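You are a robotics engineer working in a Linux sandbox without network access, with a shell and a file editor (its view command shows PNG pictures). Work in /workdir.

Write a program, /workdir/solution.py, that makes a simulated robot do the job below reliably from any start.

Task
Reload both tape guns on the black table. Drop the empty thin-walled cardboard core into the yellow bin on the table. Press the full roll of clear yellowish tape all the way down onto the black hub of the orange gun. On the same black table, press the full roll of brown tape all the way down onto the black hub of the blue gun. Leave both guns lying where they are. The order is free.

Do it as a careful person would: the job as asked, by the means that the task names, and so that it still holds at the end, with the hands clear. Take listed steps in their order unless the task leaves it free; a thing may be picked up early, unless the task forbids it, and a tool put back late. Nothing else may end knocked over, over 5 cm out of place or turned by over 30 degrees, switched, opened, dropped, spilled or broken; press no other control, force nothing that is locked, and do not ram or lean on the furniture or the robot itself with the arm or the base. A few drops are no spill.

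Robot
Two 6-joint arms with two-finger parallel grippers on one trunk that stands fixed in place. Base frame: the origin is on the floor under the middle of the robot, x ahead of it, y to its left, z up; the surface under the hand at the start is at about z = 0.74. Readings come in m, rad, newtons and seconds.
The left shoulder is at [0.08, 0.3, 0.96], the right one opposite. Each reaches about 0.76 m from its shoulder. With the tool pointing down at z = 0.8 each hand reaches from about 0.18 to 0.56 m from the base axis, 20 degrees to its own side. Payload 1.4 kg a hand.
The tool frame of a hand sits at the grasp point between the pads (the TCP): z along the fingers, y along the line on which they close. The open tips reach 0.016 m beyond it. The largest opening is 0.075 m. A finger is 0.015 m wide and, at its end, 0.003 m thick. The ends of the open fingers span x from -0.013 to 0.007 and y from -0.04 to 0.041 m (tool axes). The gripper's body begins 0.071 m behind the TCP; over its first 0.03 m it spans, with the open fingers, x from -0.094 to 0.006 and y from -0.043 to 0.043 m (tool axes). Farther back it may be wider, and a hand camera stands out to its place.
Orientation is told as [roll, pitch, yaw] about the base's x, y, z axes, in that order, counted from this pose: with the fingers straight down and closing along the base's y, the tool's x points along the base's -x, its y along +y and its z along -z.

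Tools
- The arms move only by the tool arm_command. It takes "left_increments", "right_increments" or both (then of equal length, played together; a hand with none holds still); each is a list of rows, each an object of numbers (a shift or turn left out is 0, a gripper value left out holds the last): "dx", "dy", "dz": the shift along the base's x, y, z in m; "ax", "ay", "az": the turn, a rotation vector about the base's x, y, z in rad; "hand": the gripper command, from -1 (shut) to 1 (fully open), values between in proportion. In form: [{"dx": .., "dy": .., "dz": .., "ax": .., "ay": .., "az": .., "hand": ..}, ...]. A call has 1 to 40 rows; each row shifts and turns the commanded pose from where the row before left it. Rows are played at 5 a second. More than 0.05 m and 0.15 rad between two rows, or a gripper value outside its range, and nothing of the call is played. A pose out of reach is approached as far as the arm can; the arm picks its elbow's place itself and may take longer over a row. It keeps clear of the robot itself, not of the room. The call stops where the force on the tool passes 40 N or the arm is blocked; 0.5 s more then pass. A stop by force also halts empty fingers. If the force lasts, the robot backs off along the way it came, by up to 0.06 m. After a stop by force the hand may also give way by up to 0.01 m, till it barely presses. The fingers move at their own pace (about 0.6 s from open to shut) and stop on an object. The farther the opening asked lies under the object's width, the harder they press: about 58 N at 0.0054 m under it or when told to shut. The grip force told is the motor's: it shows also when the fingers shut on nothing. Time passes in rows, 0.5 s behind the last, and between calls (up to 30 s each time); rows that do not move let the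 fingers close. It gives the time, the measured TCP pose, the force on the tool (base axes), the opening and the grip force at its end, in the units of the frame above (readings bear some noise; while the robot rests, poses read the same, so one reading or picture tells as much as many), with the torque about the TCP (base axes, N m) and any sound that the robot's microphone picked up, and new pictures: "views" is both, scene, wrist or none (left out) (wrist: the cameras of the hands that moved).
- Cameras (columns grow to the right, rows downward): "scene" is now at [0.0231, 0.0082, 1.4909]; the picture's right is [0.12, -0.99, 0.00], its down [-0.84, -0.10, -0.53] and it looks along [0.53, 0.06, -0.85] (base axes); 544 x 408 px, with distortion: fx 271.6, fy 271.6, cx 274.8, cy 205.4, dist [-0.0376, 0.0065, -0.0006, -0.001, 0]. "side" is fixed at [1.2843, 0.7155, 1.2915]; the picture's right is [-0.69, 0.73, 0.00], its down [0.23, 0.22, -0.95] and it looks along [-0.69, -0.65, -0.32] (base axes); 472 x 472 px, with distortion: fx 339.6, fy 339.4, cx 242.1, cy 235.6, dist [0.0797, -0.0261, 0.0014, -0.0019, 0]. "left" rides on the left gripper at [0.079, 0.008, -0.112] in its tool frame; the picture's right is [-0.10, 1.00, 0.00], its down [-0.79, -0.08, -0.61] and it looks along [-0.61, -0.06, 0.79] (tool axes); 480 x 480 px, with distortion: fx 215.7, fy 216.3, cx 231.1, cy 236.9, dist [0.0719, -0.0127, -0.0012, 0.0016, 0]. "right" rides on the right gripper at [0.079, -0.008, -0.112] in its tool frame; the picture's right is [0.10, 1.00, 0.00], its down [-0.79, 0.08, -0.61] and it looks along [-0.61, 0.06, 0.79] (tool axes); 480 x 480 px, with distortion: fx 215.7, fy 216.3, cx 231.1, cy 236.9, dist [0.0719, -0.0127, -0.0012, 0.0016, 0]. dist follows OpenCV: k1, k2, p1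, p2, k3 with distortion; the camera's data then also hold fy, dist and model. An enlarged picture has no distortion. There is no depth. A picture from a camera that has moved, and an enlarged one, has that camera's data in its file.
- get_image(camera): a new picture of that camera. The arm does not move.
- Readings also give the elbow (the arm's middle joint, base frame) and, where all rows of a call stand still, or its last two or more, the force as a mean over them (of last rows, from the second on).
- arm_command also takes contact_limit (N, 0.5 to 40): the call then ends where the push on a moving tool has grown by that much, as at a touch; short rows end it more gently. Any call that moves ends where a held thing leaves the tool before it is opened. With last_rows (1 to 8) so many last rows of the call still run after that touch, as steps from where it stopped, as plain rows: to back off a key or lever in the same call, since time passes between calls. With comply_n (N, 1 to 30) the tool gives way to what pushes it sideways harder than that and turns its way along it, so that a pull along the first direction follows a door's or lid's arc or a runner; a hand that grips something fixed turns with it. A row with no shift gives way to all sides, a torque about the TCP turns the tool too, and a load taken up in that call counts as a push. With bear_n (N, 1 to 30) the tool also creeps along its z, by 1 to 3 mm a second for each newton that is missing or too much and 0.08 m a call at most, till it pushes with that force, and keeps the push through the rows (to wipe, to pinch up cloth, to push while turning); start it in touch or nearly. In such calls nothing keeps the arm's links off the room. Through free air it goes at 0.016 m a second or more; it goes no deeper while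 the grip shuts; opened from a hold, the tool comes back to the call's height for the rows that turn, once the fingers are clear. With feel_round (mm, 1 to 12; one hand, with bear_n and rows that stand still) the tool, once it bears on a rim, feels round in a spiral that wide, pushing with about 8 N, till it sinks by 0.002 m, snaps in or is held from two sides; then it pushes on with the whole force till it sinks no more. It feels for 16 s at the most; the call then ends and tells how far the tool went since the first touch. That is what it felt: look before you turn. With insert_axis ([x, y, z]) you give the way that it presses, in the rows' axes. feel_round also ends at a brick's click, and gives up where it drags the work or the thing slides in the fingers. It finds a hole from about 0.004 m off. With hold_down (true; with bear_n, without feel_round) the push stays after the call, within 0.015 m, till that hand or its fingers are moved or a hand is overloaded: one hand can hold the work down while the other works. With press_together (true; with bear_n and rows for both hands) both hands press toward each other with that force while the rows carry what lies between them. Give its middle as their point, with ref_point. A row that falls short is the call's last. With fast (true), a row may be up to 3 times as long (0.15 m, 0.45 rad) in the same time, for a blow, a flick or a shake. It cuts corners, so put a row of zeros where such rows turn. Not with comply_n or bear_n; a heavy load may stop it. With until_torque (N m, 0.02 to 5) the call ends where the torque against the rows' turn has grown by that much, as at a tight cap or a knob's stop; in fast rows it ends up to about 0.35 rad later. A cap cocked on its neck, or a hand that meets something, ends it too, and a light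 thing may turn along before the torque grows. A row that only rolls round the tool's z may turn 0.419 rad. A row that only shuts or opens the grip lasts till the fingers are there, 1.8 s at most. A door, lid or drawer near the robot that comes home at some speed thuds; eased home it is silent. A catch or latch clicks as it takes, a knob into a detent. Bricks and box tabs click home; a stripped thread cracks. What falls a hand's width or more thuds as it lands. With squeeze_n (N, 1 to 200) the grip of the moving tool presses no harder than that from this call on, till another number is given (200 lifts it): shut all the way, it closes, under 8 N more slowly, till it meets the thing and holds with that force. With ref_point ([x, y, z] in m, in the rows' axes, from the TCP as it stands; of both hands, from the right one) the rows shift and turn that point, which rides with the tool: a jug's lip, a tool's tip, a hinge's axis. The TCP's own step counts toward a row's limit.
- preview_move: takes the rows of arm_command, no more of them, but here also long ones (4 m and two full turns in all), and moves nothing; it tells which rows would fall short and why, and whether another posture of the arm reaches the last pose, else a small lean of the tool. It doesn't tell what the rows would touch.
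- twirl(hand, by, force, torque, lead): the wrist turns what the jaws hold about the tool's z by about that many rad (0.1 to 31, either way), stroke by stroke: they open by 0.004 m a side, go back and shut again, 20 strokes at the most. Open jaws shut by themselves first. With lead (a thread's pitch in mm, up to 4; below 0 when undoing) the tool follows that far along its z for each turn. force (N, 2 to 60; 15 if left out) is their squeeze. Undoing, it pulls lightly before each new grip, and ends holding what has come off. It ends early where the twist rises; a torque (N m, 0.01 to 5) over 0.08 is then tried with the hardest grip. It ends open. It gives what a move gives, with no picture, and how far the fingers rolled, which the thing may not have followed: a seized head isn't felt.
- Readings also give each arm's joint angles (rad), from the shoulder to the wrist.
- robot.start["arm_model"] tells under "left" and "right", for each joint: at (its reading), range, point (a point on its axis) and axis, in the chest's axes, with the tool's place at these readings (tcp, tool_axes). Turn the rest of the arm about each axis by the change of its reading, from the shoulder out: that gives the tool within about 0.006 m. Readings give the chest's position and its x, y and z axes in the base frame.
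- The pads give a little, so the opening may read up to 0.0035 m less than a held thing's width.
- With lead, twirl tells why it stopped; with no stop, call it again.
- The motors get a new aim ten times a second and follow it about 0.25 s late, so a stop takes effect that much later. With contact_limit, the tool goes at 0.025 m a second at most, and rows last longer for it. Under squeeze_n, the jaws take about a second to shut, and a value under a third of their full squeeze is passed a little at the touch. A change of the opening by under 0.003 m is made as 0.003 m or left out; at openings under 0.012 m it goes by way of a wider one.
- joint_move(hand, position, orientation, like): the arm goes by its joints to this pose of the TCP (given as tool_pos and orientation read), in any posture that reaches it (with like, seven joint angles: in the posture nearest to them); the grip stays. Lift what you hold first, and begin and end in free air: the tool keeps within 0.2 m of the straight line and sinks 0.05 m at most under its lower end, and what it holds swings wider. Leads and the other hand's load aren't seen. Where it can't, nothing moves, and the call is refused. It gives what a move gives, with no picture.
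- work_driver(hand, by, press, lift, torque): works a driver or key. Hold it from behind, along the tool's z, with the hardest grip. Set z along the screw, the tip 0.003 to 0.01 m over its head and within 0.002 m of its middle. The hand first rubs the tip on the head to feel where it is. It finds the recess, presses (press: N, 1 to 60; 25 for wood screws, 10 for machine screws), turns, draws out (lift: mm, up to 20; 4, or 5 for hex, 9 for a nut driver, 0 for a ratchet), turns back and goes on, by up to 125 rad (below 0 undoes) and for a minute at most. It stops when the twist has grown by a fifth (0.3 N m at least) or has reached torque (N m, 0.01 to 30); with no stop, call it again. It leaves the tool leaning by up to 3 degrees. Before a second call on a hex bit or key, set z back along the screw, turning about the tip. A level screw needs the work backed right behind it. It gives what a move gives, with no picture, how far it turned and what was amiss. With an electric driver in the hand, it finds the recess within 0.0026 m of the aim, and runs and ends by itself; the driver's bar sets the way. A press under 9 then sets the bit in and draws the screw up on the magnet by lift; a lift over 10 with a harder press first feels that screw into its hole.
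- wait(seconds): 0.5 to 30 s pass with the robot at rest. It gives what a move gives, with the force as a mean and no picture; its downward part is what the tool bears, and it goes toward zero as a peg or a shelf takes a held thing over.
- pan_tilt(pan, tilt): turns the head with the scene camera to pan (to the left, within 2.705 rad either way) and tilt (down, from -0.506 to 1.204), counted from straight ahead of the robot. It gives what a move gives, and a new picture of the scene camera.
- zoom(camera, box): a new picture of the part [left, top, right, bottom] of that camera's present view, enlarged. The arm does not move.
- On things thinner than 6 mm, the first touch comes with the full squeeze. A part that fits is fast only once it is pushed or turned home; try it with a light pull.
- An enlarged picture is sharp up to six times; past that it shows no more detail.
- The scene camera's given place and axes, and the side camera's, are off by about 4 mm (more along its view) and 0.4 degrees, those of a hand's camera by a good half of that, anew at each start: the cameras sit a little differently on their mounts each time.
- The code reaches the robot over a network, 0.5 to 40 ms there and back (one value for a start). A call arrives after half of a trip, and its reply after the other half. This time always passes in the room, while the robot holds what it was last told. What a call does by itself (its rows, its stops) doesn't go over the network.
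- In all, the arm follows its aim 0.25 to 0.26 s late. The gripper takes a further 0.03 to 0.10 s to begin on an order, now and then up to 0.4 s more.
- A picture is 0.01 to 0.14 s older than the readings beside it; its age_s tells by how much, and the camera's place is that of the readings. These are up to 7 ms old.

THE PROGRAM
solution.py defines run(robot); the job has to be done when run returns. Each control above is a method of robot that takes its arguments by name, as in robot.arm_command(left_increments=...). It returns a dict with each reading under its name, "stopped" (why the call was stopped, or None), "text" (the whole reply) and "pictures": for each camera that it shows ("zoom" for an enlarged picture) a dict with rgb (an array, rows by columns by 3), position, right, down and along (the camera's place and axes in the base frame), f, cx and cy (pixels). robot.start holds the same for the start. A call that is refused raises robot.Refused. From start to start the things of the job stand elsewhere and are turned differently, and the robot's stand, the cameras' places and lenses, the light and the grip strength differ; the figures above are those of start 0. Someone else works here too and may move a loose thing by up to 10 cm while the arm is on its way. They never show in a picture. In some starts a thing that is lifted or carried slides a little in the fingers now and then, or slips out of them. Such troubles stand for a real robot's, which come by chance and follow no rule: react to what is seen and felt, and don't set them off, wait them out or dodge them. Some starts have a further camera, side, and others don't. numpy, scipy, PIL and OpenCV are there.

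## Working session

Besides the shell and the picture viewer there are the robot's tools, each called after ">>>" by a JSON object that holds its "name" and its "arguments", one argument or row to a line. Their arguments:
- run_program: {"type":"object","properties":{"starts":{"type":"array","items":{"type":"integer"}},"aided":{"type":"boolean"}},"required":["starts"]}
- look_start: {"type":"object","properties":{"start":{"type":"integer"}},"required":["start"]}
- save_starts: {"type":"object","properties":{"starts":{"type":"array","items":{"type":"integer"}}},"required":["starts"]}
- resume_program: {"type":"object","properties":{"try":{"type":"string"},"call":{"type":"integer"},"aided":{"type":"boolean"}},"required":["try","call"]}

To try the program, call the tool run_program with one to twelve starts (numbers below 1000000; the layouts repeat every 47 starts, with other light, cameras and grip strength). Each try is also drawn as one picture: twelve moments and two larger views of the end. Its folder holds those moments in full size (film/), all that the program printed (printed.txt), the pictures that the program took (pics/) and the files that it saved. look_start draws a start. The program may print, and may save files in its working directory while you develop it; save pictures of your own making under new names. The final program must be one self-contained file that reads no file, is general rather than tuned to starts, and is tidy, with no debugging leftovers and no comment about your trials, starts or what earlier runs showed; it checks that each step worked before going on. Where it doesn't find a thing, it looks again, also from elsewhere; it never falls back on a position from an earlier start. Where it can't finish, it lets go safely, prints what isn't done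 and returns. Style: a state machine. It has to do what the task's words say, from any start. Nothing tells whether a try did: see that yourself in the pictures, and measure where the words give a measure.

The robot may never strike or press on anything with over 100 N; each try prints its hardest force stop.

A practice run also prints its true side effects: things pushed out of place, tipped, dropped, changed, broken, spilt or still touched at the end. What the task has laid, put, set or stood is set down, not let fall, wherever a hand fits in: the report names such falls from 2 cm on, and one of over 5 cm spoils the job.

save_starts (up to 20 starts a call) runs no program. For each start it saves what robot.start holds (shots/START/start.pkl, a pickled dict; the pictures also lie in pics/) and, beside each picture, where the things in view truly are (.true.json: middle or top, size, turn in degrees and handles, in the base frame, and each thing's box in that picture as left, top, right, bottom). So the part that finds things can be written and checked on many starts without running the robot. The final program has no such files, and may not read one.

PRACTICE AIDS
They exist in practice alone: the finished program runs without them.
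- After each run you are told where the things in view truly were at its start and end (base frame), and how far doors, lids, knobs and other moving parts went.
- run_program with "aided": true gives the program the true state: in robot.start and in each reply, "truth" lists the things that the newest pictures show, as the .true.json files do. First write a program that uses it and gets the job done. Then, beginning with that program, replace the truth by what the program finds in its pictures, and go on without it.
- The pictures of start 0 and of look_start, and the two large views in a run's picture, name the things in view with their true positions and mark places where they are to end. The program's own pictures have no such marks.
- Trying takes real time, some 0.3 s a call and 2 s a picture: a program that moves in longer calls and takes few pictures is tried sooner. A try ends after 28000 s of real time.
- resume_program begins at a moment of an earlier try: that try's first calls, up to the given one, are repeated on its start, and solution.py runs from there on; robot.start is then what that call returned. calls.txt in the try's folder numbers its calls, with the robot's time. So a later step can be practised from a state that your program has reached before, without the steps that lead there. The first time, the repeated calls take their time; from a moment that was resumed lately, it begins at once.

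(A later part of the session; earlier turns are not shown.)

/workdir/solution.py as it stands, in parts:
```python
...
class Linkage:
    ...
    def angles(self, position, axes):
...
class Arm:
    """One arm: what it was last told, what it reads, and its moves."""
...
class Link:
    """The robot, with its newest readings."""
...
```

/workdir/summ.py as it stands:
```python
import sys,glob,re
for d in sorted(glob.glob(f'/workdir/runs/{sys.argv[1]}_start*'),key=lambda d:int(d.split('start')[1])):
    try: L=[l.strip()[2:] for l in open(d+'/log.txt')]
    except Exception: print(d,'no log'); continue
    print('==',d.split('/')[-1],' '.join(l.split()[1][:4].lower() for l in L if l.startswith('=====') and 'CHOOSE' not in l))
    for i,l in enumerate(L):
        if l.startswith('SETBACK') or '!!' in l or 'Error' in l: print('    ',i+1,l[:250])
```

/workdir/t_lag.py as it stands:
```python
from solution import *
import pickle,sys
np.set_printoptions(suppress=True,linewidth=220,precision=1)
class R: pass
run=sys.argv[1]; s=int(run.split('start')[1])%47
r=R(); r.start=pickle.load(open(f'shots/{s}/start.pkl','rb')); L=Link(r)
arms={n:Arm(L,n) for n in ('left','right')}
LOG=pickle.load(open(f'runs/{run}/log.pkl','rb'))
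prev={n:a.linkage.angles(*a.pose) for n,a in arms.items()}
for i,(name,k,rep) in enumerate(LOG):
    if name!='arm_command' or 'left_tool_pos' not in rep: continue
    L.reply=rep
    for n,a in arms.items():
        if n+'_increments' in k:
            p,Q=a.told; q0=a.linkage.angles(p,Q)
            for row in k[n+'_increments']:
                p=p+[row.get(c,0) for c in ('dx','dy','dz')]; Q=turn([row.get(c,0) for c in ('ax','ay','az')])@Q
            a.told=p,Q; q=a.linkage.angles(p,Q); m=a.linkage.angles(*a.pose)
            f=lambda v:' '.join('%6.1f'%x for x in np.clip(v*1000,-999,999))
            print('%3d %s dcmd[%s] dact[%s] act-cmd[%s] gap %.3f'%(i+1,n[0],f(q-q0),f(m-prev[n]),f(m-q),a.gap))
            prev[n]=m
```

>>> {"name": "run_program", "arguments": {
  "starts": [1,2,3,4,5,6,7,8],
  "aided": true
}}

```text
start 1: the program ran to its end; ended at 212 s after 224 calls; force stops 0; side effects: none; picture: runs/011_start1/film.png
truly, at the start (base frame, m): empty tape core middle [0.279, -0.319, 0.776], turned -147.0 degrees; parts bin middle [0.704, -0.351, 0.802], turned -30.0 degrees; clear tape roll middle [0.425, -0.373, 0.776], turned -82.0 degrees; orange tape gun hub top [0.497, -0.078, 0.746], turned -90.0 degrees; brown tape stock roll middle [0.319, 0.35, 0.776], turned 164.0 degrees; clear tape end middle [0.414, -0.317, 0.776], turned to 0.0 degrees (shut 0.0, open 140.0); sixth clear tape length middle [0.471, -0.339, 0.776], turned to 0.0 degrees (shut 0.0, open 140.0); fifth clear tape length middle [0.481, -0.358, 0.776], turned to -0.0 degrees (shut 0.0, open 140.0); orange gun wiper middle [0.496, -0.196, 0.782], turned to 0.0 degrees (shut -20.0, open 50.0); blue gun brake knob middle [0.56, 0.17, 0.823], turned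 to 0.0 degrees (shut 0.0, open 180.0); orange gun roller middle [0.561, -0.176, 0.782], turned to -0.0 degrees (shut 0.0, open 360.0); blue gun hub spring middle [0.578, 0.201, 0.778], slid to -0.0 (shut 0.0, open 0.004); blue gun hub middle [0.56, 0.17, 0.777], turned to -0.1 degrees (shut 0.0, open 360.0); orange gun brake knob middle [0.497, -0.078, 0.823], turned to 0.0 degrees (shut 0.0, open 180.0); orange gun tape guide middle [0.588, -0.158, 0.786], turned to -0.2 degrees (shut 0.0, open 38.0); orange gun hub middle [0.497, -0.079, 0.777], turned to -0.0 degrees (shut 0.0, open 360.0)
truly, at the end (base frame, m): empty tape core middle [0.715, -0.354, 0.78], turned 141.0 degrees; parts bin middle [0.704, -0.351, 0.802], turned -30.0 degrees; clear tape roll middle [0.496, -0.075, 0.782], turned -73.0 degrees; orange tape gun hub top [0.496, -0.075, 0.746], turned -91.0 degrees; brown tape stock roll middle [0.557, 0.167, 0.782], turned 163.0 degrees; blue gun brake knob middle [0.557, 0.166, 0.823], turned to 0.0 degrees (shut 0.0, open 180.0); blue gun hub spring middle [0.575, 0.196, 0.778], slid to 0.0012 (shut 0.0, open 0.004); blue gun hub middle [0.557, 0.166, 0.777], turned to -2.9 degrees (shut 0.0, open 360.0); blue tape gun middle [0.648, 0.131, 0.782], turned -89.0 degrees; blue gun tape guide middle [0.65, 0.089, 0.786], turned to -0.2 degrees (shut 0.0, open 38.0); blue gun roller middle [0.623, 0.07, 0.782], turned to 1.9 degrees (shut 0.0, open 360.0); blue gun wiper middle [0.558, 0.048, 0.782], turned to 0.0 degrees (shut -20.0, open 50.0); seventh clear tape length middle [0.519, -0.022, 0.782], turned to -0.0 degrees (shut 0.0, open 140.0); sixth clear tape length middle [0.536, -0.034, 0.782], turned to 0.0 degrees (shut 0.0, open 140.0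); orange gun brake knob middle [0.496, -0.075, 0.823], turned to 0.0 degrees (shut 0.0, open 180.0); orange gun hub spring middle [0.511, -0.045, 0.778], slid to 0.0016 (shut 0.0, open 0.004)
truly, parts that move: clear tape end turns from 0 (shut) to 140 (open) degrees: 0 at the start, 0 to 0 on the way, 0 at the end; sixth clear tape length turns from 0 (shut) to 140 (open) degrees: 0 at the start, 0 to 0 on the way, 0 at the end; fifth clear tape length turns from 0 (shut) to 140 (open) degrees: -0 at the start, -0 to -0 on the way, 0 at the end; orange gun wiper turns from -20 (shut) to 50 (open) degrees: 0 at the start, 0 to 0 on the way, -0 at the end; blue gun brake knob turns from 0 (shut) to 180 (open) degrees: 0 at the start, 0 to 0 on the way, 0 at the end; orange gun roller turns from 0 (shut) to 360 (open) degrees: -0 at the start, -0 to -0 on the way, -0 at the end; blue gun hub spring slides from 0 (shut) to 4 (open) mm: -0 at the start, -0 to 1.8 on the way, 1.2 at the end; blue gun hub turns from 0 (shut) to 360 (open) degrees: -0.1 at the start, -3.2 to -0.1 on the way, -2.9 at the end
mount: the left arm stopped: out of reach
survey: the left arm stopped: out of reach
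recover: the left arm stopped: out of reach
recover: the left arm stopped: out of reach
recover: the left arm stopped: out of reach
recover: the left arm stopped: out of reach
recover: the left arm stopped: out of reach
recover: the left arm stopped: out of reach
recover: the left arm stopped: out of reach
recover: the left arm stopped: out of reach
recover: the left arm stopped: out of reach
recover: the left arm stopped: out of reach
recover: the left arm stopped: out of reach
recover: the left arm stopped: out of reach
recover: the left arm stopped: out of reach
recover: the left arm stopped: out of reach
recover: the left arm stopped: out of reach
recover: the left arm stopped: out of reach
recover: the left arm stopped: out of reach
recover: the left arm stopped: out of reach
recover: the left arm stopped: out of reach
recover: the left arm stopped: out of reach
recover: the left arm stopped: out of reach
recover: the left arm stopped: out of reach
recover: the left arm stopped: out of reach
Not done: the brown roll is not pressed home on the blue gun.

start 2: the program ran to its end; ended at 130 s after 165 calls; force stops 0; side effects: spent core is still touched; picture: runs/011_start2/film.png
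truly, at the start (base frame, m): empty tape core middle [0.285, -0.122, 0.776], turned -115.0 degrees; parts bin middle [0.804, -0.381, 0.802], turned 108.0 degrees; clear tape roll middle [0.541, -0.312, 0.776], turned -131.0 degrees; orange tape gun hub top [0.447, -0.078, 0.746], turned -90.0 degrees; brown tape stock roll middle [0.391, 0.465, 0.776], turned 111.0 degrees; blue tape gun hub top [0.51, 0.17, 0.747], turned -90.0 degrees; orange gun wiper middle [0.446, -0.196, 0.782], turned to 0.0 degrees (shut -20.0, open 50.0); first clear tape length middle [0.512, -0.362, 0.776], turned to -0.0 degrees (shut 0.0, open 140.0); blue gun brake knob middle [0.51, 0.17, 0.823], turned to 0.0 degrees (shut 0.0, open 180.0); orange gun roller middle [0.511, -0.176, 0.782], turned to -0.0 degrees (shut 0.0, open 360.0); blue gun hub spring middle [0.528, 0.201, 0.778], slid to -0.0 (shut 0.0, open 0.004); blue gun hub middle [0.51, 0.17, 0.777], turned to -0.1 degrees (shut 0.0, open 360.0); orange gun tape guide middle [0.538, -0.158, 0.786], turned to -0.2 degrees (shut 0.0, open 38.0); orange gun brake knob middle [0.447, -0.078, 0.823], turned to 0.0 degrees (shut 0.0, open 180.0); orange gun hub middle [0.447, -0.079, 0.777], turned to -0.0 degrees (shut 0.0, open 360.0); orange gun hub spring middle [0.465, -0.047, 0.778], slid to -0.0 (shut 0.0, open 0.004)
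truly, at the end (base frame, m): empty tape core middle [0.292, -0.115, 0.834], turned -118.0 degrees; parts bin middle [0.804, -0.381, 0.802], turned 108.0 degrees; clear tape roll middle [0.541, -0.312, 0.776], turned -131.0 degrees; orange tape gun hub top [0.447, -0.078, 0.746], turned -90.0 degrees; brown tape stock roll middle [0.391, 0.465, 0.776], turned 111.0 degrees; blue tape gun hub top [0.51, 0.17, 0.747], turned -90.0 degrees; orange gun brake knob middle [0.447, -0.078, 0.823], turned to 0.0 degrees (shut 0.0, open 180.0); orange gun hub middle [0.447, -0.079, 0.777], turned to -0.0 degrees (shut 0.0, open 360.0); orange gun hub spring middle [0.465, -0.047, 0.778], slid to -0.0 (shut 0.0, open 0.004); orange gun roller middle [0.511, -0.176, 0.782], turned to -0.0 degrees (shut 0.0, open 360.0); orange gun tape guide middle [0.538, -0.158, 0.786], turned to -0.2 degrees (shut 0.0, open 38.0); blue gun wiper middle [0.509, 0.052, 0.782], turned to -0.0 degrees (shut -20.0, open 50.0); orange tape gun middle [0.537, -0.116, 0.782], turned -90.0 degrees; blue gun roller middle [0.574, 0.072, 0.782], turned to 1.9 degrees (shut 0.0, open 360.0); blue gun brake knob middle [0.51, 0.17, 0.823], turned to 0.0 degrees (shut 0.0, open 180.0); blue gun hub middle [0.51, 0.17, 0.777], turned to -0.1 degrees (shut 0.0, open 360.0)
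truly, parts that move: orange gun wiper turns from -20 (shut) to 50 (open) degrees: 0 at the start, 0 to 0 on the way, 0 at the end; first clear tape length turns from 0 (shut) to 140 (open) degrees: -0 at the start, -0 to -0 on the way, -0 at the end; blue gun brake knob turns from 0 (shut) to 180 (open) degrees: 0 at the start, 0 to 0 on the way, 0 at the end; orange gun roller turns from 0 (shut) to 360 (open) degrees: -0 at the start, -0 to -0 on the way, -0 at the end; blue gun hub spring slides from 0 (shut) to 4 (open) mm: -0 at the start, -0 to -0 on the way, -0 at the end; blue gun hub turns from 0 (shut) to 360 (open) degrees: -0.1 at the start, -0.1 to -0.1 on the way, -0.1 at the end; orange gun tape guide turns from 0 (shut) to 38 (open) degrees: -0.2 at the start, -0.2 to -0.2 on the way, -0.2 at the end; orange gun brake knob turns from 0 (shut) to 180 (open) degrees: 0 at the start, 0 to 0 on the way, 0 at the end
drop: the head camera doesn't find the held core tube
stand: the head camera doesn't find the held core tube
stand: the head camera doesn't find the held core tube
stand: the head camera doesn't find the held core tube
stand: the head camera doesn't find the held core tube
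stand: the head camera doesn't find the held core tube
stand: the head camera doesn't find the held core tube
stand: the head camera doesn't find the held core tube
stand: the head camera doesn't find the held core tube
stand: the head camera doesn't find the held core tube
stand: the right arm stopped: out of reach
stand: the head camera doesn't find the held core tube
stand: the head camera doesn't find the held core tube
stand: the head camera doesn't find the held core tube
stand: the head camera doesn't find the held core tube
stand: the head camera doesn't find the held core tube
stand: the head camera doesn't find the held core tube
stand: the head camera doesn't find the held core tube
stand: the head camera doesn't find the held core tube
stand: the head camera doesn't find the held core tube
stand: the head camera doesn't find the held core tube
stand: the head camera doesn't find the held core tube
stand: the head camera doesn't find the held core tube
stand: the head camera doesn't find the held core tube
stand: the head camera doesn't find the held core tube
Not done: the empty core is not in the yellow bin.
Not done: the clear roll is not pressed home on the orange gun.
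Not done: the brown roll is not pressed home on the blue gun.

start 3: the program ran to its end; ended at 186 s after 152 calls; force stops 0; side effects: none; picture: runs/011_start3/film.png
truly, at the start (base frame, m): empty tape core middle [0.32, 0.013, 0.776], turned 47.0 degrees; parts bin middle [0.779, -0.337, 0.802], turned -86.0 degrees; clear tape roll middle [0.529, -0.219, 0.776], turned 118.0 degrees; orange tape gun hub top [0.447, 0.022, 0.746], turned -90.0 degrees; brown tape stock roll middle [0.284, 0.388, 0.776], turned 168.0 degrees; blue tape gun hub top [0.51, 0.27, 0.747], turned -90.0 degrees; blue gun brake knob middle [0.51, 0.27, 0.823], turned to 0.0 degrees (shut 0.0, open 180.0); fifth clear tape length middle [0.482, -0.252, 0.776], turned to -0.0 degrees (shut 0.0, open 140.0); fourth clear tape length middle [0.473, -0.232, 0.776], turned to 0.0 degrees (shut 0.0, open 140.0); sixth clear tape length middle [0.497, -0.267, 0.776], turned to 0.0 degrees (shut 0.0, open 140.0); blue gun hub middle [0.51, 0.27, 0.777], turned to -0.1 degrees (shut 0.0, open 360.0); third clear tape length middle [0.472, -0.211, 0.776], turned to 0.0 degrees (shut 0.0, open 140.0); seventh clear tape length middle [0.517, -0.275, 0.776], turned to 0.0 degrees (shut 0.0, open 140.0); blue gun hub spring middle [0.528, 0.301, 0.778], slid to -0.0 (shut 0.0, open 0.004); second clear tape length middle [0.479, -0.19, 0.776], turned to -0.0 degrees (shut 0.0, open 140.0); first clear tape length middle [0.493, -0.174, 0.776], turned to -0.0 degrees (shut 0.0, open 140.0)
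truly, at the end (base frame, m): empty tape core middle [0.78, -0.348, 0.78], turned -12.0 degrees; parts bin middle [0.779, -0.337, 0.802], turned -85.0 degrees; clear tape roll middle [0.443, 0.017, 0.782], turned 160.0 degrees; orange tape gun hub top [0.443, 0.016, 0.746], turned -87.0 degrees; brown tape stock roll middle [0.51, 0.266, 0.782], turned -176.0 degrees; blue tape gun hub top [0.51, 0.266, 0.746], turned -88.0 degrees
truly, parts that move: blue gun brake knob turns from 0 (shut) to 180 (open) degrees: 0 at the start, 0 to 0 on the way, 0 at the end; fifth clear tape length turns from 0 (shut) to 140 (open) degrees: -0 at the start, -0.1 to -0 on the way, -0 at the end; fourth clear tape length turns from 0 (shut) to 140 (open) degrees: 0 at the start, -0.1 to 0 on the way, 0 at the end; sixth clear tape length turns from 0 (shut) to 140 (open) degrees: 0 at the start, -0.1 to 0 on the way, -0 at the end; blue gun hub turns from 0 (shut) to 360 (open) degrees: -0.1 at the start, -0.1 to 2.7 on the way, 2.3 at the end; third clear tape length turns from 0 (shut) to 140 (open) degrees: 0 at the start, 0 to 0 on the way, 0 at the end; seventh clear tape length turns from 0 (shut) to 140 (open) degrees: 0 at the start, 0 to 0 on the way, -0 at the end; blue gun hub spring slides from 0 (shut) to 4 (open) mm: -0 at the start, -0 to 2.4 on the way, 1.6 at the end

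start 4: the program ran to its end; ended at 343 s after 283 calls; force stops 0; side effects: none; picture: runs/011_start4/film.png
truly, at the start (base frame, m): empty tape core middle [0.315, -0.359, 0.776], turned -73.0 degrees; parts bin middle [0.795, -0.394, 0.802], turned 170.0 degrees; clear tape roll middle [0.621, -0.437, 0.776], turned -99.0 degrees; orange tape gun hub top [0.497, -0.128, 0.746], turned -90.0 degrees; brown tape stock roll middle [0.398, 0.29, 0.776], turned -11.0 degrees; blue tape gun hub top [0.56, 0.12, 0.747], turned -90.0 degrees; orange gun wiper middle [0.496, -0.246, 0.782], turned to 0.0 degrees (shut -20.0, open 50.0); orange gun roller middle [0.561, -0.226, 0.782], turned to -0.0 degrees (shut 0.0, open 360.0); orange gun brake knob middle [0.497, -0.128, 0.823], turned to 0.0 degrees (shut 0.0, open 180.0); orange gun hub middle [0.497, -0.129, 0.777], turned to -0.0 degrees (shut 0.0, open 360.0); orange gun tape guide middle [0.588, -0.208, 0.786], turned to -0.2 degrees (shut 0.0, open 38.0); blue gun brake knob middle [0.56, 0.12, 0.823], turned to 0.0 degrees (shut 0.0, open 180.0); blue gun hub spring middle [0.578, 0.151, 0.778], slid to -0.0 (shut 0.0, open 0.004); orange gun hub spring middle [0.515, -0.097, 0.778], slid to -0.0 (shut 0.0, open 0.004); blue gun hub middle [0.56, 0.12, 0.777], turned to -0.1 degrees (shut 0.0, open 360.0); orange tape gun middle [0.587, -0.166, 0.782], turned -90.0 degrees
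truly, at the end (base frame, m): empty tape core middle [0.267, -0.379, 0.776], turned -121.0 degrees; parts bin middle [0.795, -0.394, 0.802], turned 170.0 degrees; clear tape roll middle [0.499, -0.127, 0.782], turned -64.0 degrees; orange tape gun hub top [0.498, -0.127, 0.746], turned -90.0 degrees; brown tape stock roll middle [0.558, 0.12, 0.782], turned -15.0 degrees; blue tape gun hub top [0.558, 0.119, 0.746], turned -89.0 degrees
truly, parts that move: orange gun wiper turns from -20 (shut) to 50 (open) degrees: 0 at the start, 0 to 0 on the way, 0 at the end; orange gun roller turns from 0 (shut) to 360 (open) degrees: -0 at the start, -0 to -0 on the way, -0 at the end; orange gun brake knob turns from 0 (shut) to 180 (open) degrees: 0 at the start, 0 to 0 on the way, 0 at the end; orange gun hub turns from 0 (shut) to 360 (open) degrees: -0 at the start, -4.7 to 3.1 on the way, -3.9 at the end; orange gun tape guide turns from 0 (shut) to 38 (open) degrees: -0.2 at the start, -0.2 to -0.2 on the way, -0.2 at the end; blue gun brake knob turns from 0 (shut) to 180 (open) degrees: 0 at the start, 0 to 0 on the way, 0 at the end; blue gun hub spring slides from 0 (shut) to 4 (open) mm: -0 at the start, -0 to 2 on the way, 1.2 at the end; orange gun hub spring slides from 0 (shut) to 4 (open) mm: -0 at the start, -0 to 1.7 on the way, 1.6 at the end
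drop: the head camera doesn't find the held core tube
approach: the hand camera doesn't find the core tube where it was
drop: the head camera doesn't find the held core tube
drop: the head camera doesn't find the held core tube
drop: the head camera doesn't find the held core tube
drop: the head camera doesn't find the held core tube
Not done: the empty core is not in the yellow bin.

start 5: the program ran to its end; ended at 207 s after 174 calls; force stops 0; side effects: none; picture: runs/011_start5/film.png
truly, at the start (base frame, m): empty tape core middle [0.284, -0.124, 0.776], turned -167.0 degrees; parts bin middle [0.8, -0.38, 0.802], turned 165.0 degrees; clear tape roll middle [0.429, -0.341, 0.776], turned -5.0 degrees; orange tape gun hub top [0.447, -0.078, 0.746], turned -90.0 degrees; brown tape stock roll middle [0.376, 0.442, 0.776], turned -104.0 degrees; blue tape gun hub top [0.51, 0.17, 0.747], turned -90.0 degrees; seventh clear tape length middle [0.389, -0.3, 0.776], turned to 0.0 degrees (shut 0.0, open 140.0); sixth clear tape length middle [0.407, -0.288, 0.776], turned to 0.0 degrees (shut 0.0, open 140.0); eighth clear tape length middle [0.377, -0.317, 0.776], turned to 0.0 degrees (shut 0.0, open 140.0); clear tape end middle [0.372, -0.338, 0.776], turned to 0.0 degrees (shut 0.0, open 140.0); orange gun wiper middle [0.446, -0.196, 0.782], turned to 0.0 degrees (shut -20.0, open 50.0); blue gun brake knob middle [0.51, 0.17, 0.823], turned to 0.0 degrees (shut 0.0, open 180.0); orange gun roller middle [0.511, -0.176, 0.782], turned to -0.0 degrees (shut 0.0, open 360.0); blue gun hub middle [0.51, 0.17, 0.777], turned to -0.1 degrees (shut 0.0, open 360.0); orange gun tape guide middle [0.538, -0.158, 0.786], turned to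 -0.2 degrees (shut 0.0, open 38.0); orange gun brake knob middle [0.447, -0.078, 0.823], turned to 0.0 degrees (shut 0.0, open 180.0)
truly, at the end (base frame, m): empty tape core middle [0.819, -0.412, 0.78], turned 120.0 degrees; parts bin middle [0.8, -0.38, 0.802], turned 165.0 degrees; clear tape roll middle [0.446, -0.074, 0.782], turned 35.0 degrees; orange tape gun hub top [0.445, -0.074, 0.746], turned -91.0 degrees; brown tape stock roll middle [0.51, 0.166, 0.782], turned -146.0 degrees; blue tape gun hub top [0.51, 0.165, 0.746], turned -88.0 degrees
truly, parts that move: seventh clear tape length turns from 0 (shut) to 140 (open) degrees: 0 at the start, 0 to 0 on the way, -0 at the end; sixth clear tape length turns from 0 (shut) to 140 (open) degrees: 0 at the start, 0 to 0 on the way, 0 at the end; eighth clear tape length turns from 0 (shut) to 140 (open) degrees: 0 at the start, 0 to 0 on the way, 0 at the end; clear tape end turns from 0 (shut) to 140 (open) degrees: 0 at the start, 0 to 0 on the way, 0 at the end; orange gun wiper turns from -20 (shut) to 50 (open) degrees: 0 at the start, 0 to 0 on the way, -0 at the end; blue gun brake knob turns from 0 (shut) to 180 (open) degrees: 0 at the start, 0 to 0 on the way, 0 at the end; orange gun roller turns from 0 (shut) to 360 (open) degrees: -0 at the start, -0 to -0 on the way, -0 at the end; blue gun hub turns from 0 (shut) to 360 (open) degrees: -0.1 at the start, -0.1 to 2.8 on the way, 1.8 at the end
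align: the right arm stopped: stopped in row 9 (right hand): the held thing left the tool; the commanded pose is now the measured one

start 6: the program ran to its end; ended at 118 s after 164 calls; force stops 0; side effects: spent core is still touched; picture: runs/011_start6/film.png
truly, at the start (base frame, m): empty tape core middle [0.368, -0.288, 0.776], turned -113.0 degrees; parts bin middle [0.769, -0.384, 0.802], turned 102.0 degrees; clear tape roll middle [0.524, -0.491, 0.776], turned 168.0 degrees; orange tape gun hub top [0.497, -0.128, 0.746], turned -90.0 degrees; brown tape stock roll middle [0.338, 0.238, 0.776], turned -115.0 degrees; blue tape gun hub top [0.56, 0.12, 0.747], turned -90.0 degrees; orange gun wiper middle [0.496, -0.246, 0.782], turned to 0.0 degrees (shut -20.0, open 50.0); orange gun roller middle [0.561, -0.226, 0.782], turned to -0.0 degrees (shut 0.0, open 360.0); orange gun brake knob middle [0.497, -0.128, 0.823], turned to 0.0 degrees (shut 0.0, open 180.0); orange gun hub middle [0.497, -0.129, 0.777], turned to -0.0 degrees (shut 0.0, open 360.0); first clear tape length middle [0.467, -0.489, 0.776], turned to -0.0 degrees (shut 0.0, open 140.0); orange gun tape guide middle [0.588, -0.208, 0.786], turned to -0.2 degrees (shut 0.0, open 38.0); second clear tape length middle [0.47, -0.511, 0.776], turned to -0.0 degrees (shut 0.0, open 140.0); blue gun brake knob middle [0.56, 0.12, 0.823], turned to 0.0 degrees (shut 0.0, open 180.0); orange gun hub spring middle [0.515, -0.097, 0.778], slid to -0.0 (shut 0.0, open 0.004); blue gun hub spring middle [0.578, 0.151, 0.778], slid to -0.0 (shut 0.0, open 0.004)
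truly, at the end (base frame, m): empty tape core middle [0.359, -0.29, 0.823], turned -111.0 degrees; parts bin middle [0.769, -0.384, 0.802], turned 102.0 degrees; clear tape roll middle [0.524, -0.491, 0.776], turned 168.0 degrees; orange tape gun hub top [0.497, -0.128, 0.746], turned -90.0 degrees; brown tape stock roll middle [0.338, 0.238, 0.776], turned -115.0 degrees; blue tape gun hub top [0.56, 0.12, 0.747], turned -90.0 degrees; orange gun wiper middle [0.496, -0.246, 0.782], turned to 0.0 degrees (shut -20.0, open 50.0); orange gun brake knob middle [0.497, -0.128, 0.823], turned to 0.0 degrees (shut 0.0, open 180.0); orange gun hub middle [0.497, -0.129, 0.777], turned to -0.0 degrees (shut 0.0, open 360.0); orange gun roller middle [0.561, -0.226, 0.782], turned to -0.0 degrees (shut 0.0, open 360.0); orange gun hub spring middle [0.515, -0.097, 0.778], slid to -0.0 (shut 0.0, open 0.004); orange gun tape guide middle [0.588, -0.208, 0.786], turned to -0.2 degrees (shut 0.0, open 38.0); first clear tape length middle [0.467, -0.489, 0.776], turned to -0.0 degrees (shut 0.0, open 140.0); orange tape gun middle [0.587, -0.166, 0.782], turned -90.0 degrees; second clear tape length middle [0.47, -0.511, 0.776], turned to -0.0 degrees (shut 0.0, open 140.0); blue gun wiper middle [0.559, 0.002, 0.782], turned to -0.0 degrees (shut -20.0, open 50.0)
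truly, parts that move: orange gun wiper turns from -20 (shut) to 50 (open) degrees: 0 at the start, 0 to 0 on the way, 0 at the end; orange gun roller turns from 0 (shut) to 360 (open) degrees: -0 at the start, -0 to -0 on the way, -0 at the end; orange gun brake knob turns from 0 (shut) to 180 (open) degrees: 0 at the start, 0 to 0 on the way, 0 at the end; orange gun hub turns from 0 (shut) to 360 (open) degrees: -0 at the start, -0 to -0 on the way, -0 at the end; first clear tape length turns from 0 (shut) to 140 (open) degrees: -0 at the start, -0 to -0 on the way, -0 at the end; orange gun tape guide turns from 0 (shut) to 38 (open) degrees: -0.2 at the start, -0.2 to -0.2 on the way, -0.2 at the end; second clear tape length turns from 0 (shut) to 140 (open) degrees: -0 at the start, -0 to -0 on the way, -0 at the end; blue gun brake knob turns from 0 (shut) to 180 (open) degrees: 0 at the start, 0 to 0 on the way, 0 at the end
drop: the head camera doesn't find the held core tube
stand: the head camera doesn't find the held core tube
stand: the head camera doesn't find the held core tube
stand: the head camera doesn't find the held core tube
stand: the head camera doesn't find the held core tube
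stand: the head camera doesn't find the held core tube
stand: the head camera doesn't find the held core tube
stand: the head camera doesn't find the held core tube
stand: the head camera doesn't find the held core tube
stand: the head camera doesn't find the held core tube
stand: the head camera doesn't find the held core tube
stand: the head camera doesn't find the held core tube
stand: the head camera doesn't find the held core tube
stand: the head camera doesn't find the held core tube
stand: the head camera doesn't find the held core tube
stand: the head camera doesn't find the held core tube
stand: the head camera doesn't find the held core tube
stand: the head camera doesn't find the held core tube
stand: the head camera doesn't find the held core tube
stand: the head camera doesn't find the held core tube
stand: the head camera doesn't find the held core tube
stand: the head camera doesn't find the held core tube
stand: the head camera doesn't find the held core tube
stand: the head camera doesn't find the held core tube
stand: the head camera doesn't find the held core tube
Not done: the empty core is not in the yellow bin.
Not done: the clear roll is not pressed home on the orange gun.
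Not done: the brown roll is not pressed home on the blue gun.

start 7: the program ran to its end; ended at 204 s after 168 calls; force stops 0; side effects: none; picture: runs/011_start7/film.png
truly, at the start (base frame, m): empty tape core middle [0.234, -0.182, 0.776], turned -155.0 degrees; parts bin middle [0.65, -0.41, 0.802], turned 38.0 degrees; clear tape roll middle [0.359, -0.452, 0.776], turned 50.0 degrees; orange tape gun hub top [0.447, -0.128, 0.746], turned -90.0 degrees; brown tape stock roll middle [0.511, 0.346, 0.776], turned 132.0 degrees; blue tape gun hub top [0.51, 0.12, 0.747], turned -90.0 degrees; orange gun wiper middle [0.446, -0.246, 0.782], turned to 0.0 degrees (shut -20.0, open 50.0); second clear tape length middle [0.367, -0.395, 0.776], turned to -0.0 degrees (shut 0.0, open 140.0); first clear tape length middle [0.388, -0.402, 0.776], turned to -0.0 degrees (shut 0.0, open 140.0); third clear tape length middle [0.346, -0.396, 0.776], turned to 0.0 degrees (shut 0.0, open 140.0); fourth clear tape length middle [0.326, -0.405, 0.776], turned to 0.0 degrees (shut 0.0, open 140.0); orange gun roller middle [0.511, -0.226, 0.782], turned to -0.0 degrees (shut 0.0, open 360.0); fifth clear tape length middle [0.311, -0.42, 0.776], turned to -0.0 degrees (shut 0.0, open 140.0); orange gun brake knob middle [0.447, -0.128, 0.823], turned to 0.0 degrees (shut 0.0, open 180.0); orange gun tape guide middle [0.538, -0.208, 0.786], turned to -0.2 degrees (shut 0.0, open 38.0); sixth clear tape length middle [0.303, -0.44, 0.776], turned to 0.0 degrees (shut 0.0, open 140.0)
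truly, at the end (base frame, m): empty tape core middle [0.643, -0.392, 0.78], turned 121.0 degrees; parts bin middle [0.65, -0.41, 0.802], turned 38.0 degrees; clear tape roll middle [0.448, -0.127, 0.782], turned 58.0 degrees; orange tape gun hub top [0.447, -0.128, 0.746], turned -90.0 degrees; brown tape stock roll middle [0.51, 0.117, 0.782], turned 99.0 degrees; blue tape gun hub top [0.509, 0.116, 0.746], turned -89.0 degrees
truly, parts that move: orange gun wiper turns from -20 (shut) to 50 (open) degrees: 0 at the start, 0 to 0 on the way, 0 at the end; second clear tape length turns from 0 (shut) to 140 (open) degrees: -0 at the start, -0 to -0 on the way, -0 at the end; first clear tape length turns from 0 (shut) to 140 (open) degrees: -0 at the start, -0 to 0.1 on the way, 0.1 at the end; third clear tape length turns from 0 (shut) to 140 (open) degrees: 0 at the start, 0 to 0 on the way, -0 at the end; fourth clear tape length turns from 0 (shut) to 140 (open) degrees: 0 at the start, 0 to 0 on the way, -0 at the end; orange gun roller turns from 0 (shut) to 360 (open) degrees: -0 at the start, -0 to -0 on the way, -0 at the end; fifth clear tape length turns from 0 (shut) to 140 (open) degrees: -0 at the start, -0 to -0 on the way, 0 at the end; orange gun brake knob turns from 0 (shut) to 180 (open) degrees: 0 at the start, 0 to 0 on the way, 0 at the end
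grasp: the fingers shut to 0 mm, which isn't the wall

start 8: the program ran to its end; ended at 162 s after 137 calls; force stops 0; side effects: none; picture: runs/011_start8/film.png
truly, at the start (base frame, m): empty tape core middle [0.269, -0.136, 0.776], turned 72.0 degrees; parts bin middle [0.797, -0.384, 0.802], turned -99.0 degrees; clear tape roll middle [0.529, -0.275, 0.776], turned -42.0 degrees; orange tape gun hub top [0.497, -0.028, 0.746], turned -90.0 degrees; brown tape stock roll middle [0.423, 0.506, 0.776], turned 131.0 degrees; blue tape gun hub top [0.56, 0.22, 0.747], turned -90.0 degrees; clear tape end middle [0.485, -0.238, 0.776], turned to 0.0 degrees (shut 0.0, open 140.0); blue gun brake knob middle [0.56, 0.22, 0.823], turned to 0.0 degrees (shut 0.0, open 180.0); blue gun hub middle [0.56, 0.22, 0.777], turned to -0.1 degrees (shut 0.0, open 360.0); orange gun wiper middle [0.496, -0.146, 0.782], turned to 0.0 degrees (shut -20.0, open 50.0); blue gun hub spring middle [0.578, 0.251, 0.778], slid to -0.0 (shut 0.0, open 0.004); orange gun roller middle [0.561, -0.126, 0.782], turned to -0.0 degrees (shut 0.0, open 360.0); blue gun wiper middle [0.559, 0.102, 0.782], turned to -0.0 degrees (shut -20.0, open 50.0); orange gun tape guide middle [0.588, -0.108, 0.786], turned to -0.2 degrees (shut 0.0, open 38.0); orange gun brake knob middle [0.497, -0.028, 0.823], turned to 0.0 degrees (shut 0.0, open 180.0); blue gun roller middle [0.624, 0.122, 0.782], turned to 1.9 degrees (shut 0.0, open 360.0)
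truly, at the end (base frame, m): empty tape core middle [0.805, -0.381, 0.78], turned 9.0 degrees; parts bin middle [0.797, -0.384, 0.802], turned -99.0 degrees; clear tape roll middle [0.492, -0.027, 0.782], turned -1.0 degrees; orange tape gun hub top [0.492, -0.028, 0.746], turned -90.0 degrees; brown tape stock roll middle [0.56, 0.216, 0.782], turned 92.0 degrees; blue tape gun hub top [0.56, 0.215, 0.746], turned -88.0 degrees
truly, parts that move: clear tape end turns from 0 (shut) to 140 (open) degrees: 0 at the start, 0 to 0 on the way, 0 at the end; blue gun brake knob turns from 0 (shut) to 180 (open) degrees: 0 at the start, 0 to 0 on the way, 0 at the end; blue gun hub turns from 0 (shut) to 360 (open) degrees: -0.1 at the start, -0.1 to 1 on the way, -0.1 at the end; orange gun wiper turns from -20 (shut) to 50 (open) degrees: 0 at the start, 0 to 0 on the way, -0 at the end; blue gun hub spring slides from 0 (shut) to 4 (open) mm: -0 at the start, -0 to 2.9 on the way, 1.6 at the end; orange gun roller turns from 0 (shut) to 360 (open) degrees: -0 at the start, -0 to -0 on the way, -0 at the end; blue gun wiper turns from -20 (shut) to 50 (open) degrees: -0 at the start, -0 to -0 on the way, 0 at the end; orange gun tape guide turns from 0 (shut) to 38 (open) degrees: -0.2 at the start, -0.2 to -0.2 on the way, -0.2 at the end
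Not done: the brown roll is not pressed home on the blue gun.
```

```bash
cd /workdir; cat > lg.sh <<'E'
#!/bin/bash
# lg.sh run from to
sed -n "${2:-1},${3:-\$}p" runs/$1/log.txt | grep -v 'zoom scene\|get_image\|cpu' | sed 's/^ *# //; s/np.float64//g; s/arm_command //' | cut -c1-${4:-170}
E
chmod +x lg.sh; python3 summ.py 011 | cut -c1-330 | awk '/^==/{n=0} n++<4'; echo; n=$(grep -n SETBACK runs/011_start7/log.txt | head -1 | cut -d: -f1); ./lg.sh 011_start7 $((n-22)) $((n+8)); echo;  n=$(grep -n SETBACK runs/011_start5/log.txt | head -1 | cut -d: -f1); ./lg.sh 011_start5 $((n-10)) $((n+10)); grep world runs/011_start8/log.txt | tail -2 | cut -c1-250
```

```text
== 011_start1 surv appr gras drop surv appr gras alig moun surv pres surv appr gras alig moun reco surv reco reco reco reco reco reco reco reco reco reco reco reco reco reco reco reco reco reco reco reco reco reco reco
     262 SETBACK the left arm stopped: out of reach
     272 SETBACK the left arm stopped: out of reach
     278 SETBACK the left arm stopped: out of reach
== 011_start2 surv appr gras drop reco stan reco stan reco stan reco stan reco stan reco stan reco stan reco stan reco stan reco stan reco stan reco stan reco stan reco stan reco stan reco stan reco stan reco stan reco stan reco stan reco stan reco stan reco stan reco stan
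     41 SETBACK the head camera doesn't find the held core tube
     53 SETBACK the head camera doesn't find the held core tube
     66 SETBACK the head camera doesn't find the held core tube
== 011_start3 surv appr gras drop surv appr gras alig moun surv pres surv appr gras alig moun surv pres surv
== 011_start4 surv appr gras drop reco stan surv appr reco surv appr gras drop reco stan surv appr gras drop reco stan surv appr gras drop reco stan surv appr gras drop reco stan surv appr gras alig moun surv pres surv appr gras alig moun surv pres surv
     41 SETBACK the head camera doesn't find the held core tube
     83 SETBACK the hand camera doesn't find the core tube where it was
     128 SETBACK the head camera doesn't find the held core tube
== 011_start5 surv appr gras drop surv appr gras alig reco surv appr gras alig moun surv pres surv appr gras alig moun surv pres surv
     88 44 arm_command r n19 t63.0 pos[0.4525, -0.3213, 0.9571] gap 0.0000 F[-0.8, -1.3, -0.5] !! stopped in row 9 (right hand): the held thing left the tool; the commanded pose is now the measured one []
     90 SETBACK the right arm stopped: stopped in row 9 (right hand): the held thing left the tool; the commanded pose is now the measured one
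== 011_start6 surv appr gras drop reco stan reco stan reco stan reco stan reco stan reco stan reco stan reco stan reco stan reco stan reco stan reco stan reco stan reco stan reco stan reco stan reco stan reco stan reco stan reco stan reco stan reco stan reco stan reco stan
     42 SETBACK the head camera doesn't find the held core tube
     54 SETBACK the head camera doesn't find the held core tube
     66 SETBACK the head camera doesn't find the held core tube
== 011_start7 surv appr gras reco surv appr gras drop surv appr gras alig moun surv pres surv appr gras alig moun surv pres surv
     31 SETBACK the fingers shut to 0 mm, which isn't the wall
== 011_start8 surv appr gras drop surv appr gras alig moun surv pres surv appr gras alig moun surv

world {'core': ([236.2, -179.5, 812.4], (0.1)), 'brown': ([511.8, 349.1, 811.8], (0.1)), 'clear': ([361.9, -448.8, 811.8], (0.2))} {'orange': [449.0, -124.5], 'blue': [51
===== CHOOSE None
errand core right pitch 35.0 yaw 74.334 cost 1.396 bin load [-5.5 39.2  4. ] [-32.9   0.  -46.9]
===== APPROACH core
9 r n32 t19.1 pos[0.2757, -0.1968, 0.8916] gap 0.0301 F[-0.6, -0.8, 3.7]
bias [-2.9 -1.8 -0.5] [0.9 0.  0. ]
11 r n5 t20.8 pos[0.2687, -0.1976, 0.8496] gap 0.0301 F[-0.7, 1.6, 1.7]
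   TRUE core [0.222, -0.13, 0.776] t0 yNone
miss [ 0.6 -0.8  2.4  1.9 -4.2 -0.5] [-2.9 -0.6 -1.7  6.3  4.8 -0.2]
bias [-13.1  48.8   0. ] [ 0.8 -0.2  0. ]
13 r n7 t22.8 pos[0.2586, -0.1458, 0.8127] gap 0.0297 F[1.0, -1.2, 1.7]
   TRUE core [0.207, -0.114, 0.776] t0 yNone
miss [ 0.5 -2.  -0.2 -9.7  3.  -4.6] [-2.4 -2.6 -1.9 -3.4  7.8 -4.8]
===== GRASP core
14 r n4 t24.3 pos[0.2575, -0.1463, 0.812] gap 0.0000 F[1.8, -1.6, 1.3]
SETBACK the fingers shut to 0 mm, which isn't the wall
===== RECOVER core
17 r n4 t25.9 pos[0.2571, -0.147, 0.8109] gap 0.0301 F[0.7, -0.8, 1.8]
   TRUE core [0.205, -0.114, 0.776] t0 yNone
18 r n5 t27.4 pos[0.2542, -0.1489, 0.8586] gap 0.0301 F[-1.4, -2.2, -1.2]
   TRUE core [0.203, -0.114, 0.776] t0 yNone

41 r n4 t58.4 pos[0.4208, -0.3863, 0.8054] gap 0.0207 F[0.5, 0.3, 2.2]
   TRUE clear [0.433, -0.342, 0.776] t0 yNone
42 r n5 t59.9 pos[0.404, -0.3844, 0.8358] gap 0.0207 F[-0.2, 0.6, -5.7]
   TRUE clear [0.414, -0.339, 0.805] t4 yNone
load [-4.3 42.8 -0.7] [-24.4   0.8 -51.8] depth 20.489
===== ALIGN clear
44 r n19 t63.0 pos[0.4525, -0.3213, 0.9571] gap 0.0000 F[-0.8, -1.3, -0.5] !! stopped in row 9 (right hand): the held thing left the tool; the commanded pose is now the m
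   TRUE clear [0.395, -0.43, 0.776] t0 yNone
SETBACK the right arm stopped: stopped in row 9 (right hand): the held thing left the tool; the commanded pose is now the measured one
===== RECOVER clear
47 r n4 t64.5 pos[0.4525, -0.3215, 0.9571] gap 0.0300 F[-0.6, 0.3, 0.6]
48 r n5 t66.1 pos[0.4514, -0.321, 1.005] gap 0.0300 F[-1.6, -0.4, -2.2]
===== SURVEY clear
49 r n19 t70.4 pos[0.0929, -0.5597, 0.9732] gap 0.0300 F[0.8, -4.0, 1.5]
50 pan_tilt {'pan': 0.0, 'tilt': 0.95}
      # world {'brown': ([431.7, 505.8, 811.7], np.float64(0.1)), 'clear': ([497.1, -28.4, 818.7], np.float64(0.0))} {'blue': [568.0, 219.0], 'orange': [497.0, -29.0]} ([0.805, -0.387], 352)
      # world {'brown': ([811.0, -385.2, 813.4], np.float64(0.4)), 'clear': ([497.1, -28.4, 818.7], np.float64(0.0))} {'blue': [567.5, 214.0], 'orange': [497.0, -29.0]} ([0.828, -0.391], 172)
```

```bash
cd /workdir && ./lg.sh 011_start1 232 280 200; python3 - <<'E'
import pickle
L=pickle.load(open('/workdir/runs/011_start1/log.pkl','rb'))
k=0
for i,(n,a,r) in enumerate(L):
    if 'as far as' in r['text']:
        print(i+1,[l for l in r['text'].split('\n') if 'as far as' in l], r['left_joint angles'], r['left_orientation']); k+=1
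        if k>3: break
E
```

```text
===== MOUNT brown
left 65.962 lag 0.0 [0. 0.]
118 l n4 t144.1 pos[0.555, 0.2166, 0.881] gap 0.0198 F[6.1, -1.8, -2.3]
   TRUE brown [0.562, 0.171, 0.848] t0 yNone
left 55.862 lag 1.9 [-0.2 -0.7]
119 l n4 t145.5 pos[0.5531, 0.2174, 0.8693] gap 0.0198 F[7.3, -1.4, -0.7]
   TRUE brown [0.56, 0.171, 0.836] t0 yNone | Bhub [0.56, 0.17, 0.746] tNone y-90.0
left 44.162 lag 2.2 [-2.1  0.1]
120 l n4 t146.8 pos[0.5528, 0.217, 0.8611] gap 0.0198 F[3.9, -1.0, -1.2]
   TRUE brown [0.56, 0.171, 0.829] t0 yNone
left 35.962 lag 6.0 [-2.4 -0.3]
121 l n4 t148.2 pos[0.5529, 0.2169, 0.8546] gap 0.0198 F[2.0, -0.6, -0.9]
   TRUE brown [0.56, 0.171, 0.822] t1 yNone
left 29.462 lag 11.5 [-2.3 -0.4]
122 l n4 t149.5 pos[0.5532, 0.2169, 0.8466] gap 0.0198 F[-0.6, 0.6, -1.6]
   TRUE brown [0.56, 0.17, 0.815] t1 yNone | Bhub [0.56, 0.169, 0.746] tNone y-90.0
left 21.462 lag 15.5 [-2.  -0.4]
123 l n4 t150.9 pos[0.5534, 0.2174, 0.8372] gap 0.0198 F[-0.7, -0.2, -0.4]
   TRUE brown [0.561, 0.17, 0.806] t1 yNone | Bhub [0.561, 0.169, 0.746] tNone y-90.0
left 12.062 lag 18.1 [-1.8  0.1]
124 l n4 t152.2 pos[0.5529, 0.2172, 0.8262] gap 0.0198 F[0.2, 0.3, -0.1]
   TRUE brown [0.561, 0.17, 0.795] t1 yNone
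left 1.062 lag 19.1 [-2.3 -0.1]
[-2.3 -1.7 21.9] [-0.9  0.4]
126 l n2 t153.3 pos[0.5511, 0.2171, 0.8282] gap 0.0198 F[-5.3, 0.1, -5.4]
   TRUE brown [0.558, 0.17, 0.796] t1 yNone | Bhub [0.558, 0.169, 0.747] tNone y-90.0
127 l n4 t155.1 pos[0.5491, 0.2214, 0.8242] gap 0.0338 F[-0.8, 0.6, -0.2]
   TRUE brown [0.557, 0.169, 0.782] t0 yNone | Bhub [0.557, 0.169, 0.746] tNone y-89.0
SETBACK the left arm stopped: out of reach
===== RECOVER brown
130 l n4 t156.6 pos[0.5487, 0.2229, 0.8245] gap 0.0437 F[-1.9, 0.3, -1.0]
   TRUE brown [0.557, 0.167, 0.782] t0 yNone | Bhub [0.557, 0.166, 0.746] tNone y-89.0
131 l n5 t158.2 pos[0.5637, 0.2154, 0.8962] gap 0.0437 F[-4.3, 0.0, -0.5]
===== SURVEY brown
132 l n25 t159.5 pos[0.561, 0.2165, 0.9494] gap 0.0437 F[2.3, -0.6, -0.1]
SETBACK the left arm stopped: out of reach
===== RECOVER brown
135 l n4 t161.2 pos[0.563, 0.2149, 0.9485] gap 0.0536 F[3.2, -0.1, -1.0]
136 l n5 t161.9 pos[0.5616, 0.2151, 0.9512] gap 0.0536 F[-1.2, 0.0, -0.9]
SETBACK the left arm stopped: out of reach
===== RECOVER brown
127 ["left hand out of reach, approached as far as the arm can: row 1 (row 1: the arm can't take that pose from this posture; short by 0.0 m and 0.07 rad)"] [0.176, 0.855, 0.0, 1.225, 0.752, 1.688, 0.25] [0.035, -0.33, 0.086]
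132 ["left hand out of reach, approached as far as the arm can: row 4 (row 4: the arm can't take that pose from this posture; short by 0.02 m and 0.0 rad)"] [0.183, 1.084, 0.0, 0.283, 1.489, 1.691, 0.255] [0.042, -0.307, 0.084]
136 ["left hand out of reach, approached as far as the arm can: row 1 (row 1: the arm can't take that pose from this posture; short by 0.01 m and 0.0 rad)"] [0.185, 1.059, 0.0, 0.325, 1.464, 1.693, 0.257] [0.04, -0.314, 0.082]
140 ["left hand out of reach, approached as far as the arm can: row 1 (row 1: the arm can't take that pose from this posture; short by 0.01 m and 0.0 rad)"] [0.185, 1.047, 0.0, 0.325, 1.463, 1.684, 0.257] [0.03, -0.326, 0.085]
```

```bash
cd /workdir && python3 - <<'E'
import pickle
from solution import *
np.set_printoptions(precision=3)
L=pickle.load(open('/workdir/runs/011_start1/log.pkl','rb'))
r=L[131][2]; print({k:v for k,v in r.items() if k not in('truth','text') and not k.startswith('right')}); print(r['text'][:400])
class R: pass
s=R(); s.start=pickle.load(open('shots/1/start.pkl','rb')); l=Link(s); a=Arm(l,'left')
print(s.start['arm_model']['left']['range'], a.linkage.low, a.linkage.high, a.linkage.upper,a.linkage.fore,a.linkage.link)
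for i in (126,131,135):
    l.reply=L[i][2]; print(a.linkage.angles(*a.pose), L[i][2]['left_joint angles'])
E
python3 t_lag.py 011_start1 | awk '$1>=122 && $1<=137'
```

```text
{'stopped': None, 'time_s': 159.5, 'left_tool_pos': [0.561, 0.2165, 0.9494], 'left_orientation': [0.042, -0.307, 0.084], 'left_wrist_force': [2.3, -0.6, -0.1], 'left_wrist_torque': [0.06, 0.09, -0.02], 'left_finger_gap': 0.0437, 'left_grasp_force': 0.0, 'left_joint angles': [0.183, 1.084, 0.0, 0.283, 1.489, 1.691, 0.255], 'left_elbow': [0.3089, 0.2541, 1.084], 'left hand out of reach, approached as far as the arm can': "row 4 (row 4: the arm can't take that pose from this posture; short by 0.02 m and 0.0 rad)", "left joints allow a turn about the tool's z of": [0.175, -1.745], 'chest position': [-0.0001, 0.0001, 0.9601], 'chest axes': [[1.0, 0.0, 0.0], [0.0, 1.0, 0.0], [0.0, 0.0, 1.0]], 'head pan, tilt': [-0.002, 0.949]}
time_s: 159.5
left_tool_pos: [0.561, 0.2165, 0.9494]
left_orientation: [0.042, -0.307, 0.084]
left_wrist_force: [2.3, -0.6, -0.1]
left_wrist_torque: [0.06, 0.09, -0.02]
left_finger_gap: 0.0437
left_grasp_force: 0.0
left_joint angles: [0.183, 1.084, 0.0, 0.283, 1.489, 1.691, 0.255]
left_elbow: [0.3089, 0.2541, 1.084]
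left hand out of reach, approached as far as the arm can: row 4 (row 4: the arm ca
[[-2.58309, 3.01942], [-1.53589, 2.05949], [0.0, 0.0], [0.03491, 3.05433], [-1.53589, 1.53589], [0.03491, 3.10669], [-2.05949, 2.05949]] [-3.019 -1.536  0.2   -1.296 -1.536 -2.059] [2.583 2.059 2.815 1.776 1.536 2.06 ] 0.26399232943401973 0.25230687664033263 0.07399341944577524
[-0.177  0.856  0.985  0.991  0.118 -0.251] [0.176, 0.855, 0.0, 1.225, 0.752, 1.688, 0.25]
[-0.183  1.071  0.07   1.715  0.12  -0.256] [0.183, 1.084, 0.0, 0.283, 1.489, 1.691, 0.255]
[-0.185  1.061  0.082  1.705  0.12  -0.256] [0.185, 1.059, 0.0, 0.325, 1.464, 1.693, 0.257]
122 l dcmd[   0.0    9.5   31.4  -40.9    0.0    0.0] dact[  -0.0    7.2   19.4  -27.5    0.6   -0.9] act-cmd[   0.7   13.4   -6.3   54.3   13.8   13.7] gap 0.020
123 l dcmd[   0.0   11.5   28.1  -39.5    0.0    0.0] dact[   1.3    5.1   29.7  -39.1   -1.1    0.7] act-cmd[   2.1    7.0   -4.7   54.6   12.7   14.4] gap 0.020
124 l dcmd[   0.0   13.4   24.9  -38.3    0.0    0.0] dact[   0.2    4.5   37.6  -47.8   -1.7   -2.1] act-cmd[   2.2   -1.9    8.1   45.2   11.0   12.3] gap 0.020
126 l dcmd[   0.0  -20.4  -41.1   61.5    0.0    0.0] dact[  -0.6    0.3  -10.3   20.3   -0.4   -1.5] act-cmd[   1.7   18.8   38.9    4.0   10.6   10.8] gap 0.020
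127 l dcmd[   0.0    0.0    0.0    0.0    0.0    0.0] dact[   1.3    7.7    1.0    5.4   18.7    2.8] act-cmd[   3.0   26.5   39.9    9.3   29.3   13.5] gap 0.034
130 l dcmd[   0.0    0.0    0.0    0.0    0.0    0.0] dact[   2.1   -0.6   -0.4    3.3    1.5    2.7] act-cmd[   5.1   25.9   39.5   12.7   30.8   16.3] gap 0.044
131 l dcmd[   0.0  -28.2 -149.9  178.1    0.0    0.0] dact[  -9.2   44.1 -367.0  323.6    1.5   -7.8] act-cmd[  -4.1   98.1 -177.5  158.2   32.3    8.5] gap 0.044
132 l dcmd[ 999.0 -768.9  672.8  415.2 -135.0  214.3] dact[   1.5  171.6 -547.5  397.5   -0.9   -0.4] act-cmd[-999.0  999.0 -999.0  140.6  166.4 -206.2] gap 0.044
135 l dcmd[   0.0    0.0    0.0    0.0    0.0    0.0] dact[  -3.0    6.2   -7.7   -5.1    2.4   -1.4] act-cmd[-999.0  999.0 -999.0  135.5  168.7 -207.6] gap 0.054
136 l dcmd[   0.0   33.4 -236.6  203.2    0.0    0.0] dact[   0.5  -15.6   19.6   -4.7   -2.4    1.5] act-cmd[-999.0  995.8 -999.0  -72.5  166.3 -206.1] gap 0.054
```

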